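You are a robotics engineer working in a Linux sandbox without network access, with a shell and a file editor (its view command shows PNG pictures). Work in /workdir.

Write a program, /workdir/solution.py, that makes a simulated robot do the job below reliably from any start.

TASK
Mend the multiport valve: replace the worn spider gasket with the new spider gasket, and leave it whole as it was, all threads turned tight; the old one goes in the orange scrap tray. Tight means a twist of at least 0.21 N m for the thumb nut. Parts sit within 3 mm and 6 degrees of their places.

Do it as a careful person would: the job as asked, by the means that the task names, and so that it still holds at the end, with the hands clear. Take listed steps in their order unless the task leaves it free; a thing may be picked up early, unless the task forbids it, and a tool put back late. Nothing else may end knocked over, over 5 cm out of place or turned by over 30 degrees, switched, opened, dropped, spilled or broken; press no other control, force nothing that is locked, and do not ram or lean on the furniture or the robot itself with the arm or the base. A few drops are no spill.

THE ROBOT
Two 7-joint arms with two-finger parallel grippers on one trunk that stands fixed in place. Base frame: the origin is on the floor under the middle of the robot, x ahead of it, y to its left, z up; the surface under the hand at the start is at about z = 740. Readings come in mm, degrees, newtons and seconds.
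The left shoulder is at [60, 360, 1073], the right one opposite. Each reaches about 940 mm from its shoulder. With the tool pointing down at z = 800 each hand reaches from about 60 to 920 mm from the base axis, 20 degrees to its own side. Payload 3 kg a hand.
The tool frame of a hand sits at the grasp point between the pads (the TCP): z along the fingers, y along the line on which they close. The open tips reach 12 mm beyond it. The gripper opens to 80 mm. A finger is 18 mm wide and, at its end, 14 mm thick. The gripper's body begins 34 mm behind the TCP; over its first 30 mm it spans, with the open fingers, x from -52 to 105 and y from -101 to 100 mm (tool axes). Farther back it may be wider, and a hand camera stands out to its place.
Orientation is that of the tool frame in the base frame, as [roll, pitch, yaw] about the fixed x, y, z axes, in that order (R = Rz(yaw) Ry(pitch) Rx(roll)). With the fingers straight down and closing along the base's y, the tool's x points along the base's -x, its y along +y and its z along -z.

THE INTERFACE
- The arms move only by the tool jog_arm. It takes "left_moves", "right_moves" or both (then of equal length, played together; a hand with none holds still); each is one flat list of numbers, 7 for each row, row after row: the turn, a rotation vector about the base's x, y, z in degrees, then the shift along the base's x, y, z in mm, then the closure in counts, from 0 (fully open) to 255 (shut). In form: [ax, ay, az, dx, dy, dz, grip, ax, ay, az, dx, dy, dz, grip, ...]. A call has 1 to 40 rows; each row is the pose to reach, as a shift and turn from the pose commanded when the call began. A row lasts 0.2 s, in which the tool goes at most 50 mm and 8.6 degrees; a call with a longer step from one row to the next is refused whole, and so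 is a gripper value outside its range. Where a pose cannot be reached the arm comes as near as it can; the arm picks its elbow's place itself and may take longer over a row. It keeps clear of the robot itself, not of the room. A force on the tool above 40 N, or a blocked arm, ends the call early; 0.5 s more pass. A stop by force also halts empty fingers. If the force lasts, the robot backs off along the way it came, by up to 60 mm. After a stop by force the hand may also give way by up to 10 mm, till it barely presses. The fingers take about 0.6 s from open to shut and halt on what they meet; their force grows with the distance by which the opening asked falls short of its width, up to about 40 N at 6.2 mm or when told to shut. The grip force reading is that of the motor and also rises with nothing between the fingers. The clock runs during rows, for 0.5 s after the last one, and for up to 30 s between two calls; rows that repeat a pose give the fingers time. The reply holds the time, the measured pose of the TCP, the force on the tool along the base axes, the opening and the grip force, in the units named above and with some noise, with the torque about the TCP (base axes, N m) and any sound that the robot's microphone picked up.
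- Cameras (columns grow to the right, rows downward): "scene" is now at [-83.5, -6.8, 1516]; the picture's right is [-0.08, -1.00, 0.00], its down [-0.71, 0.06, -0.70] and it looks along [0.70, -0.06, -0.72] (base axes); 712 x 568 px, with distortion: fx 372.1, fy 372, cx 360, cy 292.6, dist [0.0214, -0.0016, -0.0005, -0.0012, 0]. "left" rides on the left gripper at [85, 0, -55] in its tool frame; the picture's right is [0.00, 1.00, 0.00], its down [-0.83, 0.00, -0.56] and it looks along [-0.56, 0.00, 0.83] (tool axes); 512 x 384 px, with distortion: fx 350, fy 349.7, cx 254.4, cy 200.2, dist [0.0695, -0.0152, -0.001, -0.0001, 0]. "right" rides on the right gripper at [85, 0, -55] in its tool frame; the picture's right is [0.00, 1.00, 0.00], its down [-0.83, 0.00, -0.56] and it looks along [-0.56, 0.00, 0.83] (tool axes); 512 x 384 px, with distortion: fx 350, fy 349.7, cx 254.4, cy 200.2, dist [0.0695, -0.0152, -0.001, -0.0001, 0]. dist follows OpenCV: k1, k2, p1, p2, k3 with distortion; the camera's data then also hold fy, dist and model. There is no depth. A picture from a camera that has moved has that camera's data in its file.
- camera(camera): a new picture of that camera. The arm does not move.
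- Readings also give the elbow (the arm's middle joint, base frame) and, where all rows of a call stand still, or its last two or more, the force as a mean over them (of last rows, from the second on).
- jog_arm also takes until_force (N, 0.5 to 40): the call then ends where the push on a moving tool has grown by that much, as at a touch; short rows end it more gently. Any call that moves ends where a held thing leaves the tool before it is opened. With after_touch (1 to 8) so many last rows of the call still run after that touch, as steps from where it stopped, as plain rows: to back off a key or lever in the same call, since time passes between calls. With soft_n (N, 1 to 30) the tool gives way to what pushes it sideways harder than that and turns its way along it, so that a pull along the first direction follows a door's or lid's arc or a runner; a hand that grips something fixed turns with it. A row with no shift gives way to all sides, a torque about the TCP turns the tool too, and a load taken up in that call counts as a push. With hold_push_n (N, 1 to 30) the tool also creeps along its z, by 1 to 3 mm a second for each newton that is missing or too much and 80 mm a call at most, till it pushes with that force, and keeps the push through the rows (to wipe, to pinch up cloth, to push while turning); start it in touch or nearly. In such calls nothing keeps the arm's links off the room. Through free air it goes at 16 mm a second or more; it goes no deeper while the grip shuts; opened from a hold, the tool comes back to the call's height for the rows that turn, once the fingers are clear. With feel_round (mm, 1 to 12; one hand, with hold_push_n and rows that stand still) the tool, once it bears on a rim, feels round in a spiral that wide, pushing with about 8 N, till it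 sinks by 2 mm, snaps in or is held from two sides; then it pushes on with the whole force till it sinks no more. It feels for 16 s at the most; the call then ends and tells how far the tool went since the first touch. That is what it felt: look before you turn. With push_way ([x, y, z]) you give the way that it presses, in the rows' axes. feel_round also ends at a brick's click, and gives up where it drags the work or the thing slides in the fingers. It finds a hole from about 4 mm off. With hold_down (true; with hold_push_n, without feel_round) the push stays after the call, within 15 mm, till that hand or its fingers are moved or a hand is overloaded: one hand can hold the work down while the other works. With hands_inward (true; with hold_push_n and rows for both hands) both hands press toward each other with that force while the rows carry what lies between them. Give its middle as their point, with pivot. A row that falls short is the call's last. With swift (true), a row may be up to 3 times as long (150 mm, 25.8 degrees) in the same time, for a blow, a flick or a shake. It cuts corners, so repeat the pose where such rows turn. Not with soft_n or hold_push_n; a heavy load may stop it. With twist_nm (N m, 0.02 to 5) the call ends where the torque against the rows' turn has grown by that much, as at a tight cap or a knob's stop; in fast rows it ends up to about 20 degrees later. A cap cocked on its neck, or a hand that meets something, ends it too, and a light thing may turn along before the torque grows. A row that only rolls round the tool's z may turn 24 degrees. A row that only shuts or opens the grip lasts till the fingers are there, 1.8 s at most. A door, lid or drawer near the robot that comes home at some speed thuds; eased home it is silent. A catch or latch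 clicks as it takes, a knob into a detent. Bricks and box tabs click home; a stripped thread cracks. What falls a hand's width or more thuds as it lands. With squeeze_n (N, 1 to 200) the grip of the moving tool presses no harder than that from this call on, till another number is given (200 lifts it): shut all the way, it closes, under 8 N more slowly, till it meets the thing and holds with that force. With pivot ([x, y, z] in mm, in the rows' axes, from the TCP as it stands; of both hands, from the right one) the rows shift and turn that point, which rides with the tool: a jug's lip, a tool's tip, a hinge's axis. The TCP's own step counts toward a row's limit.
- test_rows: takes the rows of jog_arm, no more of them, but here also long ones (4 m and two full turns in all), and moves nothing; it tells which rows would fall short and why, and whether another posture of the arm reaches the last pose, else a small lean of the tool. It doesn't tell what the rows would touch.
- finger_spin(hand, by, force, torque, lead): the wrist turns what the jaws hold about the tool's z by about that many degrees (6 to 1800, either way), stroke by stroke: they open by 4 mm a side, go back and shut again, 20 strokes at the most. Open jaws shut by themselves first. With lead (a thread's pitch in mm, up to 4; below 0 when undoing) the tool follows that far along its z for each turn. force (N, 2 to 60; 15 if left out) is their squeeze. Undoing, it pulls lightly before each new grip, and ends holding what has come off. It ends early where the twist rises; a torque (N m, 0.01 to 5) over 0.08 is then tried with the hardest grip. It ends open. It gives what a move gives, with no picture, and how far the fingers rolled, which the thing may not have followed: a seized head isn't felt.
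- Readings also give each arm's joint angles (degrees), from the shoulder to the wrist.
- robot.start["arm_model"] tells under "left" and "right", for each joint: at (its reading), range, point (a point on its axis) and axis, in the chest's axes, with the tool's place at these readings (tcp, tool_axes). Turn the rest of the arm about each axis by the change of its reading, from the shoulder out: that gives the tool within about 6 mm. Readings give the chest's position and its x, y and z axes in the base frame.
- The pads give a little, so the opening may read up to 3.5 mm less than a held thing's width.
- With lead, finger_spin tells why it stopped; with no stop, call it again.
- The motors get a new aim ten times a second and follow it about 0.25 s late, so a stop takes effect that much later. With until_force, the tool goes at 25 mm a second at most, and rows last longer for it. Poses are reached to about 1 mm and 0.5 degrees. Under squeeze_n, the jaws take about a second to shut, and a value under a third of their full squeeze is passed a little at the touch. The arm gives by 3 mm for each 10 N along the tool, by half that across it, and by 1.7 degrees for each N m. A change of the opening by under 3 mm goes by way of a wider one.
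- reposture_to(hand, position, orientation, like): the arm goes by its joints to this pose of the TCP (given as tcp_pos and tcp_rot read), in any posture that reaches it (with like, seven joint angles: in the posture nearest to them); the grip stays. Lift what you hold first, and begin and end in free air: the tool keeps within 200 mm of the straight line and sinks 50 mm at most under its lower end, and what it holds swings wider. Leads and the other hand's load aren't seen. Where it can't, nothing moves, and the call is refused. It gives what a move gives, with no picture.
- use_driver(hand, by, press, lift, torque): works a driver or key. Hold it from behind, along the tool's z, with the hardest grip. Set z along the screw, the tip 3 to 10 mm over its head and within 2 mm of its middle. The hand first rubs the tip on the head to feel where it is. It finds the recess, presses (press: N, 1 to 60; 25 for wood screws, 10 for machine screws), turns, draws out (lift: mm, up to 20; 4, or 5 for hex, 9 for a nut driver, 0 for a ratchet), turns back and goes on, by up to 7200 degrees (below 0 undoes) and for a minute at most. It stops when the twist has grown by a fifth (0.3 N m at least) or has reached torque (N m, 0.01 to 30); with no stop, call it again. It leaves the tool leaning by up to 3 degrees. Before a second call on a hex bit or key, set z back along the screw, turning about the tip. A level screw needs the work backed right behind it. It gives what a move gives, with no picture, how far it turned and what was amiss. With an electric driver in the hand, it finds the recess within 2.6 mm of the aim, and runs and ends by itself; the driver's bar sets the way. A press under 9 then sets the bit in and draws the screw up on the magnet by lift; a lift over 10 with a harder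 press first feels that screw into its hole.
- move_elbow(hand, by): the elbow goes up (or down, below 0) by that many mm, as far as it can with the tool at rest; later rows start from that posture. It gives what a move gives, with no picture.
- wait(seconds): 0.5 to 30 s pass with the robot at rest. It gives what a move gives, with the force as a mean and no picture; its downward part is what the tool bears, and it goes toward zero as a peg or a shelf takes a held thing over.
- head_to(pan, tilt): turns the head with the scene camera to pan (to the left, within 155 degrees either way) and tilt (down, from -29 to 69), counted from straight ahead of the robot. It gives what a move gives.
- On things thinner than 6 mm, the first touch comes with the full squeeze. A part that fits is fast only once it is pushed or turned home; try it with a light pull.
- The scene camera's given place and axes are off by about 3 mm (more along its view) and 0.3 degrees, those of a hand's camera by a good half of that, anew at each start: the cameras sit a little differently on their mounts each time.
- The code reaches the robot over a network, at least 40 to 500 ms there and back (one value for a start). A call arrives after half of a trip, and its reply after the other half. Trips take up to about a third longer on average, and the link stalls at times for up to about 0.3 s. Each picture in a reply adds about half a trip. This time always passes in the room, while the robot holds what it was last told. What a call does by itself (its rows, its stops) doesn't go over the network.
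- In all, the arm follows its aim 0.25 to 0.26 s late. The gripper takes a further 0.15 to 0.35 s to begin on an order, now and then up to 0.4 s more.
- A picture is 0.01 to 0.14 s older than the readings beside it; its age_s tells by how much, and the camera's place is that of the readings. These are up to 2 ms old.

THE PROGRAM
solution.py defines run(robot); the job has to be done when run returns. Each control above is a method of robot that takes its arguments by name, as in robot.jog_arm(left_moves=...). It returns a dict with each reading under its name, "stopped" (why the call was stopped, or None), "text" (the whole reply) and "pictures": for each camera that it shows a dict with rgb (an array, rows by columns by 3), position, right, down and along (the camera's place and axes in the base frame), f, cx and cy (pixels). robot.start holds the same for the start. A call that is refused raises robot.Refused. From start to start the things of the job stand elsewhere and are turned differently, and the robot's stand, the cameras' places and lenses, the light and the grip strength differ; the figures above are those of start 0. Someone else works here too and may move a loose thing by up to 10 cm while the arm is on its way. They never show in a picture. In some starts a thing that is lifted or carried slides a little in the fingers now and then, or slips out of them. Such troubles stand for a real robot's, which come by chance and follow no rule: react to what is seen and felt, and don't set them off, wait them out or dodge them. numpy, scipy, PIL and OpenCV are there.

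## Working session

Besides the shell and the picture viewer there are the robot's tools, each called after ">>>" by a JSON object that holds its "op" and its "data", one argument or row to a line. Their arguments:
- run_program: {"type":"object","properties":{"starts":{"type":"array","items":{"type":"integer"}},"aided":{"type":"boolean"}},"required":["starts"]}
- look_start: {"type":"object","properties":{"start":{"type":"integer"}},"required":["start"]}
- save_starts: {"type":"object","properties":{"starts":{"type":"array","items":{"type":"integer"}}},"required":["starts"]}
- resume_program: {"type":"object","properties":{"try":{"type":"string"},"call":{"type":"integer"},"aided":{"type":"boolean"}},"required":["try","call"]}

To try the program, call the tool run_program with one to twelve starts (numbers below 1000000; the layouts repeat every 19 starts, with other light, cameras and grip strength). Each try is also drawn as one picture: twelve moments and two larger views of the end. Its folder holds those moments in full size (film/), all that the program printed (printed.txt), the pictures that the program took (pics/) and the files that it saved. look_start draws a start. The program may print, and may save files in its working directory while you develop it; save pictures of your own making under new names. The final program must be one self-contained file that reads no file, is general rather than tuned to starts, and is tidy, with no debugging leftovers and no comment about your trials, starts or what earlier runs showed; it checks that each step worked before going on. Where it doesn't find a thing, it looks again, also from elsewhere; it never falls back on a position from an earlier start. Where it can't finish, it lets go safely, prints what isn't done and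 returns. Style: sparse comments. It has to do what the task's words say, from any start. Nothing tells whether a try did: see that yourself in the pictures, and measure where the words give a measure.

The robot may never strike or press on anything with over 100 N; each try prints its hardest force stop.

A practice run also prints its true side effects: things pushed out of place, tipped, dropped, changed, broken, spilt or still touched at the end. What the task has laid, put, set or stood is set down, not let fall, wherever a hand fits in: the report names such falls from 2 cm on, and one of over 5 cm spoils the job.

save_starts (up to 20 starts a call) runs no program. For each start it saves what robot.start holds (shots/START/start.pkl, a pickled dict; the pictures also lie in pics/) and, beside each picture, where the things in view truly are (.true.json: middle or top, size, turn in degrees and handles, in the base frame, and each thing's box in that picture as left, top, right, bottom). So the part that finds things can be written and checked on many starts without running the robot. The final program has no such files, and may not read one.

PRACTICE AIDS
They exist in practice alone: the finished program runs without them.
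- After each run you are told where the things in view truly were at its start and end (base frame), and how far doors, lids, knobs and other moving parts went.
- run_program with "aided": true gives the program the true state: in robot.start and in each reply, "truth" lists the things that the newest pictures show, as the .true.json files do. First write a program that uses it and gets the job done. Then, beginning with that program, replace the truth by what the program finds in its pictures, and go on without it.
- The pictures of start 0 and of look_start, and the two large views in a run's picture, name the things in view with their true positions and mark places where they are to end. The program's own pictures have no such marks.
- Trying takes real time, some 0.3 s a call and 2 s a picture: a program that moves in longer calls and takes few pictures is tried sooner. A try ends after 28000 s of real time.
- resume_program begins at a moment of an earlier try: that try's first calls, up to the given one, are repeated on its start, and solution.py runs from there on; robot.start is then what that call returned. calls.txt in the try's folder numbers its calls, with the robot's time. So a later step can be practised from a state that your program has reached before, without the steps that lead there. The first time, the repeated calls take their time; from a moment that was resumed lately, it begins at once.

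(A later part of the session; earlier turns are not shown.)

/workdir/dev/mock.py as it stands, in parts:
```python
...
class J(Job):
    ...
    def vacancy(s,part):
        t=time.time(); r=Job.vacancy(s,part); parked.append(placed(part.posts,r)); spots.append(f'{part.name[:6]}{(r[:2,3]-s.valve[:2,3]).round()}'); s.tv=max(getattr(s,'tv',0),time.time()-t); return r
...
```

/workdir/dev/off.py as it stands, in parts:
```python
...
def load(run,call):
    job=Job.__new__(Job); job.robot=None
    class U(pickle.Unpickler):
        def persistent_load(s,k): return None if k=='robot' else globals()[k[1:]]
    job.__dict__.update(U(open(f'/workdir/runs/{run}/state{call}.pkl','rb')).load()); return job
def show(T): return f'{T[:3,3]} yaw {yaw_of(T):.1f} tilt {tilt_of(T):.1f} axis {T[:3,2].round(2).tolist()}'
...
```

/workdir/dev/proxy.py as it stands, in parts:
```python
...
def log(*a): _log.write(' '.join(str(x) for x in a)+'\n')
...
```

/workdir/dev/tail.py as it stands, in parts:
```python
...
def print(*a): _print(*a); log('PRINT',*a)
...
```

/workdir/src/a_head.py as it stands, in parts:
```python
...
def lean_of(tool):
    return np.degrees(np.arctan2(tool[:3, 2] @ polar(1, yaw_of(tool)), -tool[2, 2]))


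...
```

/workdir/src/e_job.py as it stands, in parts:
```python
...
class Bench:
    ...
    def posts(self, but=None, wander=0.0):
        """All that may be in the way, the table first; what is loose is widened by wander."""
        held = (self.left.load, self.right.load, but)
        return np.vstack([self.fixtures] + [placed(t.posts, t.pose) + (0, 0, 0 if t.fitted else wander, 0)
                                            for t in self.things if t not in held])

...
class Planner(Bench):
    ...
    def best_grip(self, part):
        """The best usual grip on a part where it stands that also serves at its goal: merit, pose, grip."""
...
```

```bash
cd /workdir; for x in 028_start311 028_start318 028_start309 028_start308 027_start121 027_start126 027_start132; do echo "=== $x"; grep -n "held thing left" -B5 runs/$x/log.txt | cut -c1-170 | grep -v '>> stopped in row.*force' | head -24; done 2>&1 | head -150
```

```text
=== 028_start311
216-#148 525.6 jog right_m=11 p[678.2 -35.4 868.9] r[-179.9 -0.1 -120.1] F[-1.0 1.6 0.6] Mz-0.01 w28.3 g42.8 j7 -25.9
217-#149 527.2 jog right_m=4,until_f=10 p[678.4 -35.7 875.2] r[-179.9 -0.2 -120.2] F[0.1 1.0 0.0] Mz0.01 w28.3 g42.7 j7 -25.9
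218-#150 528.6 jog right_m=3,until_f=15 p[678.1 -36.3 889.5] r[-179.9 -0.1 -120.2] F[1.2 -0.2 -0.4] Mz0.01 w28.3 g43.0 j7 -26.1
219-== set_down
220-#151 535.3 jog right_m=29 p[750.5 -140.6 816.9] r[180.0 -0.2 149.9] F[-1.0 -0.6 -0.7] Mz-0.01 w0.0 g26.1 j7 45.3
221:     >> stopped in row 29 (right hand): the held thing left the tool; the commanded pose is now the measured one
=== 028_start318
109-#78 282.3 jog left_mo=9 p[628.4 -84.4 868.7] r[-179.6 0.1 119.8] F[-2.3 -1.7 0.3] Mz0.02 w28.5 g34.7 j7 -18.3
110-#79 283.8 jog left_mo=4,until_f=10 p[629.4 -84.2 875.3] r[-179.7 0.2 119.9] F[0.9 -1.1 -0.3] Mz0.03 w28.5 g34.6 j7 -18.3
111-#80 285.0 jog left_mo=3,until_f=15 p[630.1 -83.8 889.4] r[-179.7 0.1 119.9] F[-0.2 0.6 -0.7] Mz0.02 w28.5 g35.1 j7 -18.5
112-== set_down
113-#81 287.2 jog left_mo=24 p[668.0 -42.7 890.5] r[-179.6 0.2 127.4] F[1.0 0.9 -0.6] Mz0.04 w0.1 g18.3 j7 -16.3
114:     >> heard: thud | stopped in row 8 (left hand): the held thing left the tool; the commanded pose is now the measured one
=== 028_start309
547-== take thumb nut 3
548-#339 1064.0 jog right_m=2 p[741.3 -429.8 765.2] r[-180.0 -0.4 168.0] F[0.5 -0.2 1.1] Mz0.02 w29.1 g40.9 j7 4.3
549-#340 1065.5 jog right_m=4,until_f=15 p[742.0 -430.8 784.9] r[-180.0 -0.4 168.0] F[0.2 -1.0 -0.9] Mz0.02 w29.1 g41.1 j7 4.3
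550-== seat thumb nut 3
551-#341 1068.8 jog right_m=33 p[736.1 -302.5 809.6] r[-179.9 -0.1 -169.2] F[-0.3 1.3 0.8] Mz0.02 w0.1 g23.2 j7 -4.4
552:     >> stopped in row 13 (right hand): the held thing left the tool; the commanded pose is now the measured one
=== 028_start308
379--- reach_for cover [ 780.04 -110.77  828.19] yaw 0.1 tilt 0.0 q [0.98 0.98]  | est-true [-0.96 -0.76  0.69] dyaw 0.1 true [797.0, -110.0, 851.0] yaw 0.0 tilt 0
380--- vacancy cover [ 750.04 -570.78  740.19] yaw 0.1 tilt 0.0
381-== take cover
382-#230 738.9 jog right_m=2 p[779.9 -110.3 868.7] r[-179.9 -0.3 -179.8] F[1.3 -0.4 0.7] Mz0.01 w43.6 g44.7 j7 30.7
383-#231 742.1 jog right_m=12,until_f=15 p[779.7 -110.1 921.1] r[-179.9 -0.3 -179.8] F[0.6 0.2 -0.3] Mz0.02 w0.0 g34.5 j7 29.8
384:     >> stopped in row 12 (right hand): the held thing left the tool; the commanded pose is now the measured one
=== 027_start121
131-#101 335.5 jog left_mo=31 p[658.8 -130.7 814.5] r[179.8 0.2 -150.0] F[-0.7 -0.4 -0.2] Mz0.02 w0.0 g20.3 j7 70.4
132-!! MISHAP in set_down the thumb nut 2 has slipped out
133-PRINT Trouble: the thumb nut 2 has slipped out.
134-== free_hand
135-#102 336.3 jog left_mo=2 p[658.9 -130.6 814.7] r[179.8 0.2 -150.0] F[0.0 0.0 -0.3] Mz-0.02 w0.0 g20.1 j7 70.4
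136:     >> stopped in row 1 (left hand): the held thing left the tool; the commanded pose is now the measured one
--
414-== take rotor
415-#263 760.6 jog left_mo=2 p[740.2 649.9 819.3] r[-179.7 0.0 90.9] F[0.6 0.9 -0.1] Mz-0.02 w16.9 g34.2 j7 -91.7
416-#264 761.9 jog left_mo=4,until_f=15 p[740.9 649.7 838.5] r[-179.7 0.0 90.8] F[-0.4 -0.4 -2.0] Mz-0.02 w16.9 g33.8 j7 -92.0
417-== seat rotor
418-#265 764.0 jog left_mo=36 p[740.1 575.6 870.1] r[-179.8 0.0 90.7] F[1.0 -0.8 0.7] Mz0.0 w0.0 g26.4 j7 -84.9
419:     >> stopped in row 8 (left hand): the held thing left the tool; the commanded pose is now the measured one
=== 027_start126
204-== take rotor
205-#151 491.2 jog right_m=2 p[778.0 -59.0 886.5] r[-179.6 -0.1 -89.5] F[2.4 -0.3 0.7] Mz0.0 w16.8 g35.2 j7 -57.7
206-#152 493.1 jog right_m=6,until_f=15 p[778.1 -59.3 916.5] r[-179.7 -0.1 -89.5] F[-0.5 0.0 -1.4] Mz-0.02 w16.8 g34.9 j7 -58.2
207-== set_down
208-#153 499.3 jog right_m=37 p[764.4 -515.5 891.4] r[-180.0 -0.1 -89.9] F[0.1 -0.6 1.0] Mz0.02 w0.1 g27.5 j7 -91.7
209:     >> stopped in row 28 (right hand): the held thing left the tool; the commanded pose is now the measured one
--
540-== take thumb nut 2
541-#340 983.9 jog left_mo=2 p[749.5 129.8 764.7] r[-179.8 -0.2 120.0] F[-0.3 -0.4 -0.3] Mz-0.02 w28.6 g35.0 j7 -23.8
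542-#341 985.4 jog left_mo=4,until_f=15 p[749.4 130.7 782.9] r[-179.8 -0.2 120.0] F[-0.8 -0.1 -0.6] Mz-0.02 w28.4 g34.9 j7 -24.0
543-== seat thumb nut 2
544-#342 987.4 jog left_mo=25 p[742.5 97.1 820.7] r[-179.9 -0.1 119.9] F[-0.8 -0.9 1.4] Mz-0.02 w0.0 g22.0 j7 -22.2
545:     >> stopped in row 7 (left hand): the held thing left the tool; the commanded pose is now the measured one
=== 027_start132
109-== set_down
110-#80 272.7 jog left_mo=23 p[650.1 116.4 812.3] r[-180.0 0.0 119.8] F[-0.4 0.1 -0.9] Mz0.02 w28.3 g36.3 j7 -27.5
111-#81 272.7 cam camera=left
112--- regard thumb nut 2 slide [ 2.63  0.24 -1.44] [-0.08 -1.33 -0.  ] q [0.91 0.9  0.94 0.94 0.9  0.74 0.94 0.88] 
113-#82 274.9 jog left_mo=6,until_f=6 p[651.6 115.0 792.9] r[-180.0 -1.2 119.9] F[-0.3 0.2 0.4] Mz-0.01 w0.0 g22.0 j7 -26.5
114:     >> stopped in row 6 (left hand): the held thing left the tool; the commanded pose is now the measured one
```

```bash
cd /workdir; sed -n 60,100p dev/mock.py; cat > dev/w25.py <<'E'
exec(open('/workdir/dev/off.py').read())
def state(run,step): return load(run,[int(l.split()[-1]) for l in open(f'/workdir/runs/{run}/log.txt') if l.startswith(f'== CHECKPOINT {step} ')][0])
def plot(job,extra=[],out='/workdir/dev/m.png'):
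    im=np.full((700,1700,3),255,np.uint8); uv=lambda p:(int(850-p[1]),int(1150-p[0]))
    for p in job.places: cv2.circle(im,uv(p),2,(150,220,150),-1)
    for x,y,r,t in job.posts()[1:]: cv2.circle(im,uv((x,y)),int(r),(0,0,0),1)
    for a in (job.left,job.right): cv2.circle(im,uv(a.shoulder),785,(255,0,0),1)
    for p in extra: cv2.circle(im,uv(p),3,(0,0,255),-1)
    cv2.imwrite(out,im)
if __name__=='__main__':
    job=state('028_start316',5); plot(job)
    p=job.rotor
    for arm in (job.right,job.left):
        p.arm=arm; m,p.pose,p.grip=job.best_grip(p); print(arm.side,m,lean_of(p.grip))
        try: print(show(job.vacancy(p)))
        except Mishap as e: print(e)
E
python3 dev/w25.py
```

```text
        return r
    def vacancy(s,part):
        t=time.time(); r=Job.vacancy(s,part); parked.append(placed(part.posts,r)); spots.append(f'{part.name[:6]}{(r[:2,3]-s.valve[:2,3]).round()}'); s.tv=max(getattr(s,'tv',0),time.time()-t); return r
VERB=len(sys.argv)==2
import cv2
ims=[]
for n in map(int,sys.argv[1:]):
    robot=Fake(n); job=J(robot); spots=[]; parked=[]; tours=[]
    try: job.work()
    except Impasse as m: print('FAIL',m)
    print(n,job.valve[:2,3],job.handle.arm.side,tours,'t',round(robot.t),'calls',robot.calls,'pics',robot.pics,'minspare',round(robot.minspare),'plan s',round(getattr(job,'tv',0),1),' '.join(spots),flush=True)
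    sc=.6; im=top2(robot,job,sc) if 0 else None
    if robot.home:
        v=View(robot.camera('scene')['pictures']['scene'],job.scene_mount); V=job.valve[:3,3]
        g=lambda n,h:(h-(np.arange(int(n*sc))+.5)/sc)
        Y,X=np.meshgrid(g(1700,850),g(500,270)); P=np.c_[X.ravel(),Y.ravel(),0*X.ravel()]+V
        uv=v.project(P).reshape(X.shape+(2,)).astype(np.float32); im=cv2.remap(v.rgb[:,:,::-1].astype(np.uint8),uv[...,0],uv[...,1],1)
        im[(job.room(P[:,:2])<3).reshape(X.shape)]//=2
        px=lambda x,y:(int((850-y+V[1])*sc),int((270-x+V[0])*sc))
        cv2.circle(im,px(*job.handle.arm.shoulder[:2]),int(785*sc),(0,255,255),1)
        for x,y,r,_ in np.vstack([job.fixtures[1:]]+parked): cv2.circle(im,px(x,y),int(r*sc),(0,255,0),1)
        cv2.imwrite(f'/tmp/plan{n}.png',im)
right 105.5048858798514 7.016709298534876e-15
there is no room for the rotor
left 66.51514604132707 22.000000000000014
[759.1 539.6 740.3] yaw 0.0 tilt 0.0 axis [0.0, 0.0, 1.0]
```

```bash
cd /workdir && wc -l src/*.py && cat dev/build.sh && cat src/a_head.py src/d_arm.py
```

```text
   99 src/a_head.py
  266 src/b_vis.py
  208 src/c_parts.py
  156 src/d_arm.py
  724 src/e_job.py
 1453 total
#!/bin/bash
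cd /workdir
if [ "$1" = final ]; then cat src/*.py > solution.py; else cat src/*.py dev/proxy.py dev/tail.py $1 > solution.py; fi
python3 -m py_compile solution.py && wc -l solution.py
"""Replace the spider gasket of a multiport valve.

Lengths are in mm and angles in degrees. A pose is a 4 x 4 matrix. A part's frame has its origin
on its axis at its foot; the valve's frame lies on the table with x toward the FILTER mark.
"""
import cv2
import numpy as np
from scipy.interpolate import RegularGridInterpolator
from scipy.ndimage import map_coordinates, maximum_filter1d
from scipy.spatial.transform import Rotation

UP = np.array([0.0, 0.0, 1.0])


# ---------------------------------------------------------------- geometry

def polar(r, angle, z=0.0):
    a = np.radians(angle)
    return np.array([r * np.cos(a), r * np.sin(a), z])


def wrap(angle, period=360.0):
    return (angle + period / 2) % period - period / 2


def pose_at(p, yaw=0.0):
    T = np.eye(4)
    T[:3, :3] = Rotation.from_euler('z', yaw, degrees=True).as_matrix()
    T[:3, 3] = p
    return T


def tool_at(p, yaw=0.0, lean=0.0):
    """Fingers down, closing across the heading yaw; lean tips them toward that heading."""
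    T = pose_at(p)
    T[:3, :3] = Rotation.from_euler('ZY', [yaw, 180 - lean], degrees=True).as_matrix()
    return T


def nudge(v):
    T = pose_at(v[:3])
    T[:3, :3] = Rotation.from_rotvec(v[3:], degrees=True).as_matrix()
    return T


def inv(T):
    return np.linalg.inv(T)


def apply(T, P):
    return np.asarray(P, float) @ T[:3, :3].T + T[:3, 3]


def yaw_of(T):
    return np.degrees(np.arctan2(-T[0, 1], T[1, 1]))


def tilt_of(T):
    return np.degrees(np.arccos(np.clip(T[2, 2], -1, 1)))


def lean_of(tool):
    return np.degrees(np.arctan2(tool[:3, 2] @ polar(1, yaw_of(tool)), -tool[2, 2]))


def flat(v):
    return float(np.hypot(v[0], v[1]))


def apart(A, B):
    return flat(A[:3, 3] - B[:3, 3])


def raised(T, height):
    return pose_at(UP * height) @ T


def levelled(T, z):
    return pose_at((*T[:2, 3], z), yaw_of(T))


def turned(T, angles):
    return [T @ pose_at(0, angle) for angle in angles]


def placed(posts, T):
    """Posts are upright cylinders (x, y, radius, top) that stand for a thing's bulk."""
    x, y, r, top = np.array(posts, float).reshape(-1, 4).T
    head, foot = apply(T, np.c_[x, y, top]), apply(T, np.c_[x, y, np.minimum(top, 0)])
    return np.c_[head[:, :2], r, np.maximum(head, foot)[:, 2] + r * flat(T[:3, 2])]


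def beside(points, posts):
    return np.linalg.norm(points[:, None, :2] - posts[:, :2], axis=2) - posts[:, 2]


def clearance(points, posts):
    return np.maximum(beside(points, posts), points[:, None, 2] - posts[:, 3]).min(initial=1000)



# ---------------------------------------------------------------- arms

HAND = np.array([(x, y, z) for y in np.linspace(-101, 101, 19) for x, z in ((-20, -34.5), (0, -34.5), (20, -34.5),
                                                                           (-32, -60), (32, -60))]
                + [(x, y, z) for x, z in ((-53, -43), (-37, -43), (70, -47), (88, -47), (106, -47))
                   for y in (-14, 0, 14)])


def fingers(jaws):
    return np.array([(x, s * (jaws / 2 + y), z) for x in (-9, 9) for s in (-1, 1)
                     for y, z in ((0, 12), (14, 12), (16, -8), (30, -28))])


class Mishap(Exception):
    """A step has not worked."""


class Impasse(Exception):
    """Trying again would not help."""


class Arm:
    """One arm. It keeps the commanded place, yaw and lean; the yaw is not wrapped."""

    def __init__(self, robot, side):
        self.robot, self.side = robot, side
        self.sign = 1 if side == 'left' else -1
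        self.shoulder = np.array([60.0, 360.0 * self.sign, 1073.0])
        self.mount = np.zeros(6)
        self.reply = robot.start
        self.jaws, self.load = 80.0, None
        self.eye = inv(self.tool) @ camera_pose(robot.start['pictures'][side])
        self.sync()

    def reading(self, name):
        return np.array(self.reply[f'{self.side}_{name}'], float)

    @property
    def tool(self):
        T = pose_at(self.reading('tcp_pos'))
        T[:3, :3] = Rotation.from_euler('xyz', self.reading('tcp_rot'), degrees=True).as_matrix()
        return T

    @property
    def opening(self):
        return float(self.reading('grip_width'))

    @property
    def bulk(self):
        """Points on the hand and on its load, in the tool frame."""
        if self.load is None:
            return np.vstack([HAND, fingers(80), fingers(20)])
        return np.vstack([HAND, fingers(self.load.width), apply(inv(self.load.grip), self.load.hull)])

    def bearing(self, p):
        return np.degrees(np.arctan2(p[1] - self.shoulder[1], p[0] - self.shoulder[0]))

    def yaw_range(self, p):
        """The yaws that the wrist allows with the fingers down."""
        return self.bearing(p) + np.array([-195.0, 103.0] if self.sign > 0 else [-103.0, 195.0])

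    def spare(self, T):
        """How much reach is left at a tool pose."""
        d = T[:3, 3] - self.shoulder
        along = d @ T[:3, 2]
        return 716 - np.hypot(np.sqrt(max(d @ d - along ** 2, 0)) - 88, along - 207)

    def aim(self, T):
        """A tool pose as place, yaw and lean."""
        middle = self.yaw_range(T[:3, 3]).mean()
        return T[:3, 3].copy(), middle + wrap(yaw_of(T) - middle), lean_of(T)

    def ease(self, T):
        """How far a tool pose is inside the arm's reach and the wrist's range, and how unhandy it is."""
        p, yaw, lean = self.aim(T)
        low, high = self.yaw_range(p)
        handy = self.bearing(p) - (180 * self.sign if lean < -15 else 0)
        spare = self.spare(T)
        return min(spare - 1.5, yaw - low, high - yaw), abs(yaw - handy) / 15 + 2 * max(0, 12 - spare)

    def sync(self):
        self.p, yaw, self.lean = self.aim(self.tool)
        near = self.bearing(self.p) + self.sign * self.reading('joint angles')[6]
        self.yaw, self.turn = near + wrap(yaw - near), self.tool[:3, :3]

    def encode(self, rows):
        numbers, last = [], np.zeros(3)
        for p, yaw, lean, jaws in rows:
            v = Rotation.from_matrix(tool_at(0, yaw, lean)[:3, :3] @ self.turn.T).as_rotvec(degrees=True)
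            other = v * (1 - 360 / max(np.linalg.norm(v), 1e-6))
            last = min(v, other, key=lambda u: np.linalg.norm(u - last))
            numbers += [*last, *(p - self.p), np.clip(255 * (1 - jaws / 80), 0, 255)]
        return {f'{self.side}_moves': [float(x) for x in numbers]}

    def play(self, rows, **options):
        """Runs rows of (place, yaw, lean, jaws); tells whether they ran without a stop."""
        for i in range(0, len(rows), 40):
            self.reply = self.robot.jog_arm(**self.encode(rows[i:i + 40]), **options)
            p, self.yaw, self.lean, self.jaws = rows[i:i + 40][-1]
            self.p, self.turn = np.array(p, float), tool_at(0, self.yaw, self.lean)[:3, :3]
            stopped = bool(self.reply['stopped'])
            if stopped or 'out of reach' in self.reply['text'] or 'hold_push_n' in options:
                self.sync()
            if self.load and self.opening < 3:
                raise Mishap(f'the {self.unload().name} has slipped out')
            if stopped:
                return False
        return True

    def unload(self):
        part, self.load = self.load, None
        part.pose = self.tool @ inv(part.grip)
        return part

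    def leg(self, rows, p=None, yaw=None, lean=None, jaws=None, step=45.0, turn=8.0, rest=0):
        """rows, followed by a straight leg and some rows at rest."""
        start = rows[-1] if rows else (self.p, self.yaw, self.lean, self.jaws)
        end = [old if new is None else new for old, new in zip(start, (p, yaw, lean, jaws))]
        shift, swing, tip = np.asarray(end[0], float) - start[0], end[1] - start[1], end[2] - start[2]
        n = max(1, int(np.ceil(max(np.linalg.norm(shift) / step, np.hypot(swing, tip) / turn) - 1e-6)))
        return rows + [(start[0] + shift * f, start[1] + swing * f, start[2] + tip * f, end[3])
                       for f in [(i + 1) / n for i in range(n)] + [1.0] * rest]

    def go(self, p=None, yaw=None, lean=None, jaws=None, step=45.0, turn=8.0, rest=0, **options):
        return self.play(self.leg([], p, yaw, lean, jaws, step, turn, rest), **options)

    def rises(self, top, **options):
        """Goes up to a point; tells whether the hand has really got there."""
        return self.go(top, **options) and self.tool[2, 3] > top[2] - 3

    def set_jaws(self, jaws):
        self.play(self.leg(self.leg([]), jaws=min(jaws, 80)))

    def reaches(self, way):
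        rows = []
        for point in way:
            rows = self.leg(rows, point[:3], *point[3:], step=200, turn=30)
        return 'fall short' not in self.robot.test_rows(**self.encode(rows))['text']

    def settle(self, T):
        """Corrects the measured pose of the tool to T."""
        for _ in range(2):
            miss = inv(T) @ self.tool
            self.sync()
            if np.linalg.norm(miss[:3, 3]) < 0.7 and max(tilt_of(miss), abs(yaw_of(miss))) < 0.45:
                return
            self.go(*self.aim(T), step=15, rest=1)

    def snap(self):
        picture = self.robot.camera(camera=self.side)['pictures'][self.side]
        return View(picture, self.mount, camera_pose(picture) @ inv(self.eye), self.opening)

    def viewpoint(self, target, distance, yaw, lean=0.0):
        return tool_at(target - apply(tool_at(0, yaw, lean) @ self.eye, UP * distance), yaw, lean)
```

```bash
cd /workdir && cat src/c_parts.py
```

```text
# ---------------------------------------------------------------- the parts' shapes

NUT_ANGLES = (0, 125, -125)
STUD_CIRCLE = 92.0
NUT_TOP = 130.0

VALVE = [arc(69.3, 109.6, 109.6, 'pale')]
VALVE += [arc(14.3, 116.7, 129.8, 'blue', polar(STUD_CIRCLE, a), gap=2) for a in NUT_ANGLES]

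HANDLE = (bar(-100, -16, 10.3, 7.5, 21.2, 'red') + bar(-8, 8, 13.9, 1, 23.8, 'red', gap=2)
          + [sides([(-103.6, 6), (-103.6, -6)], 2, 21.2, 'red', gap=1.5),
             sides([(14, -7.3), (31.8, 0), (14, 7.3)], 13.2, 23.8, 'red', gap=2)]
          + [arc(6, 1, 23.8, 'red', (7.9, s * 7.9), sorted((s * 20, s * 90)), gap=2) for s in (-1, 1)])
HANDLE_HELD = (bar(-70, -16, 10.1, 7.5, 21.2, 'red', gap=1.5)
               + [sides([(-12.8, -6), (-12.8, 6)], 23, 23, 'pale', gap=0.6)])

NUT = [arc(14.3, 20.7, 33.8, 'blue', gap=1.5), Rod(14.6, 21.5, 33, 'blue')]
NUT_WHOLE = [arc(14.3, 20.7, 33.8, 'azure', gap=1.5), Rod(14.6, 21.5, 33, 'azure')]
NUT_WHOLE += [Under(shank, 16, 20.7) for shank in (Rod(9, 0.5, 17, 'warm'), arc(8.8, 0, None, 'warm', gap=1.5))]
NUT_HELD = [arc(14.6, 20.7, None, 'blue', gap=1), Rod(9, 0.5, 11, 'warm'), arc(8.8, 0, None, 'warm', gap=0.7)]

COVER = [arc(69.3, 21.6, 21.6, 'pale')]
COVER += [wall for a in NUT_ANGLES for wall in bar(77, 99, 13, 0, 8, 'cool', a, gap=1.5)]
COVER += [sides([(104, -8), (104, 8)], 0, 8, 'cool', a, gap=1.5) for a in NUT_ANGLES]
COVER_HELD = COVER + [sides([(-52.2, 19.8), (-56.3, 19.8)], 21.6, 21.6, 'blue', gap=0.3),
                      sides([(-56.3, -20.2), (-52.2, -20.2)], 21.6, 21.6, 'blue', gap=0.3)]

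ROTOR = [arc(62.9, None, 11.8, 'pale', gap=2), arc(55.5, 14.4, 22.6, 'blue', span=(157, 203), gap=1.5),
         sides([(-47.4, -22.8), (-25.6, -11.9), (-25.6, 11.9), (-47.4, 22.8)], 14.4, 22.6, 'blue', gap=1.5)]


def spider(z0, z1, cue):
    walls = [arc(62.3, z0, z1, cue)]
    for a in range(0, 360, 72):
        walls += bar(16, 52, 3.2, z0, z1, cue, a)
        walls += [arc(55.1, z0, z1, cue, span=(a + 7, a + 65), inward=True),
                  arc(12.9, z0, z1, cue, span=(a + 20, a + 52))]
    return walls


GASKET, GASKET_FACE, GASKET_HELD = spider(1, 7.1, 'cool'), spider(7.1, 7.1, 'light'), spider(1, 7.1, 'dim')

TRAY = [sides([(87, -72), (87, 72)], 2, 25, 'red', a, gap=5) for a in range(0, 360, 90)]

LEAFLET = [Line((0, -210, 2), (0, 210, 2), (-1, 0, 0), 'pale')]
LEAFLET += [Line((0, 210 * s, 2), (45, 210 * s, 125), (0, s, 0), 'pale') for s in (-1, 1)]

BODY_POSTS = [(0, 0, 66, 56)] + [(*polar(69.5, a)[:2], 5, 88) for a in range(0, 360, 9)]
BODY_POSTS += [(x, y, 42, 6) for x in (-67, 0, 67) for y in (-67, 0, 67)]
BODY_POSTS += [(*polar(90, a)[:2], 29, 64) for a in (-90, 0, 90)]
BODY_POSTS += [(*polar(STUD_CIRCLE, a)[:2], r, top) for a in NUT_ANGLES for r, top in ((16, 88), (5, 109))]
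BOARD_POSTS = [(0, 0, 100, -14)] + [(*polar(58, a)[:2], 14, 0) for a in range(36, 360, 72)]
LEAFLET_POSTS = [(20 * k + 20, y, 25, 54 * k + 54) for k in range(5) for y in range(-210, 211, 30)]


# ---------------------------------------------------------------- the loose things

class Thing:
    """Something that can be seen, and that someone may move."""
    symmetry = 360
    slack = (4, 4, 0.5, 0.3, 0.3, 4)
    sure = 0.6

    def __init__(self, name):
        self.name, self.pose, self.fitted = name, None, False


class Tray(Thing):
    outline, symmetry, sure, floor = TRAY, 90, 0.4, 4
    posts = [(x, y, 12, 25) for x in range(-84, 85, 21) for y in range(-84, 85, 21) if 84 in (abs(x), abs(y))]
    posts += [(0, 0, 95, floor)]


class Part(Thing):
    """A part of the valve.

    grips are (place, yaw) on it; jaws is the opening to come with, width the one that it reads.
    level is the height of its seat, entry how far over that it first meets the valve.
    leeway is how far across, too high, tilted and turned it may lie at a place.
    slide is how it may shift in the fingers, in the tool's axes.
    tilts are those that it may have after a fall; askew is how far off its axis a hand may hold it.
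    plain is the share of its outline that must show; aside is how far from the valve it is looked at in the hand.
    astray counts the tries that have failed at it.
    """
    leans, parked = (0, 12, 22), (0,)
    leeway, slide = (2.5, 2.5, 5, 4), (3, 0.4, 3, 0.2, 3, 0.5)
    tilts, askew = (0, 25), 45
    round_grip, run, turn_step, plain, aside = False, 0.0, 12, 0.45, 0

    def __init__(self, name):
        super().__init__(name)
        self.arm = self.seat = self.goal = self.grip = None
        self.astray = 0
        self.size = sum(r * r for _, _, r, _ in self.posts)
        self.hull = np.array([polar(r, a) + (x, y, z) for x, y, r, top in self.posts
                              for a in range(0, 360, 30) for z in (0, top)])

    @property
    def top(self):
        return apply(self.pose, self.hull)[:, 2].max()

    def middle(self, pose):
        return apply(pose, self.hull.mean(0))

    def outline_at(self, pose):
        return self.outline

    def outline_held(self):
        return self.outline

    def lies_at(self, goal):
        miss = inv(goal) @ self.pose
        errors = (flat(miss[:3, 3]), max(miss[2, 3], -miss[2, 3] - self.run), tilt_of(miss),
                  abs(wrap(yaw_of(miss), self.symmetry)))
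        return bool(np.all(np.less(errors, self.leeway)))

    def holds(self):
        """Every grip that can hold it."""
        turns = range(0, 360, 30 if self.round_grip else 180)
        return [T @ tool_at(self.grips[0][0], self.grips[0][1] + turn, lean)
                for T in turned(np.eye(4), range(0, 360, 360 if self.round_grip else self.symmetry))
                for turn in turns for lean in range(-self.askew, self.askew + 1, 15)]


class Handle(Part):
    outline, parked, plain, leeway = HANDLE, (0, 45, -45, 90, -90), 0.6, (2.5, 2.5, 6, 4)
    posts = [(x, 0, 14, 24) for x in range(-92, 21, 16)]
    grips, jaws, width = [((0, 0, 14.5), 0)], 45, 25.4
    level, entry = 137.2, 14

    def outline_held(self):
        return HANDLE_HELD


class Nut(Part):
    """Its seat is on the end of the stud; turned is how far it is screwed down from there."""
    outline, symmetry, leans = NUT, 30, (0, -30)
    slack, slide = (4, 4, 0.3, 0.01, 0.01, 0.01), (3, 0.4, 3, 0.2, 3, 0.01)
    leeway, tilts, askew = (3.5, 3.5, 15, 16), (0, 82, 45, 180), 180
    posts = [(0, 0, 15, 34)]
    grips, jaws, width, round_grip = [((0, 0, 24), 0)], 41, 28.6, True
    level, entry = 103.0, 6
    pitch, run, thread, turn_step = 1.25, 7.0, 2200, 30
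    turned = thread

    def outline_at(self, pose):
        return NUT_WHOLE

    def outline_held(self):
        return NUT_HELD if lean_of(self.grip) > -15 else NUT_HELD[:1]

    def holds(self):
        by_the_ends = [nudge([0, 0, 17, roll, 0, 0]) for roll in (-90, 90)]
        return super().holds() + [T @ grip for T in turned(np.eye(4), range(0, 360, 15)) for grip in by_the_ends]


class Cover(Part):
    outline, slide = COVER, (3, 0.4, 3, 0.2, 3, 3)
    posts = [(0, 0, 73, 22), (0, 0, 22, 47)] + [(*polar(90, a)[:2], 17, 8) for a in NUT_ANGLES]
    grips, jaws, width, round_grip = [((0, 0, 41), 0)], 62, 43.5, True
    level, entry = 88.0, 48

    def outline_held(self):
        return COVER_HELD


class Rotor(Part):
    outline = ROTOR
    posts = [(0, 0, 62, 21), (0, 0, 14, 38), (0, 0, 9, 84)]
    grips, jaws, width, round_grip = [((0, 0, 69), 90), ((0, 0, 69), -90)], 34, 16.7, True
    level, entry = 67.0, 22


class Gasket(Part):
    outline, symmetry, slack, plain = GASKET, 72, (4, 4, 3, 3, 3, 4), 0.55
    posts = [(0, 0, 62, 7)]
    grips, jaws, width = [((32, 0, 12.5), 180)], 18, 6.0
    level, entry, aside = 60.0, 28, 170

    def outline_at(self, pose):
        return GASKET_FACE if pose[2, 3] > self.seat[2, 3] - 25 else GASKET

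    def outline_held(self):
        return GASKET_HELD


def fit_freely(views, part, pose):
    """The part's pose, which may be tilted, and the least agreement among the views."""
    model, frame = part.outline_at(pose), pose_at(part.middle(pose))
    pose, _ = fit(views, model, pose, (8, 8, 12, 10, 10, 8), frame, reaches=(10 * len(views), 8, 5, 3, 2.5, 2.5))
    return pose, min(agreement(view, model, pose) for view in views)


def sightings(view, part, floor, top):
    """The poses, tilted or not, in which a view may show a part near floor and under top."""
    for tilt in part.tilts:
        headings = np.linspace(0, 360, max(1, round(18 * np.sin(np.radians(tilt)))), endpoint=False)
        turns = yaw_of(part.pose) + np.arange(-part.symmetry / 2, part.symmetry / 2, part.turn_step)
        turns = turns[np.abs(turns - yaw_of(part.pose)) < (40 if tilt else 181)]
        poses = [T for a in headings for T in turned(nudge([0, 0, 0, *polar(tilt, a)]), turns)]
        matches = []
        for level in np.arange(0, top - floor[2] + 14, 28) - apply(poses[0], part.hull)[:, 2].min():
            guesses = [pose_at(floor + UP * level) @ T for T in poses]
            matches += search(view, part.outline_at(guesses[0]), guesses, 200, 2.5, 4)
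        matches.sort(key=lambda match: -match[1])
        yield from (fit_freely([view], part, guess) for guess, _ in matches[:12])
```

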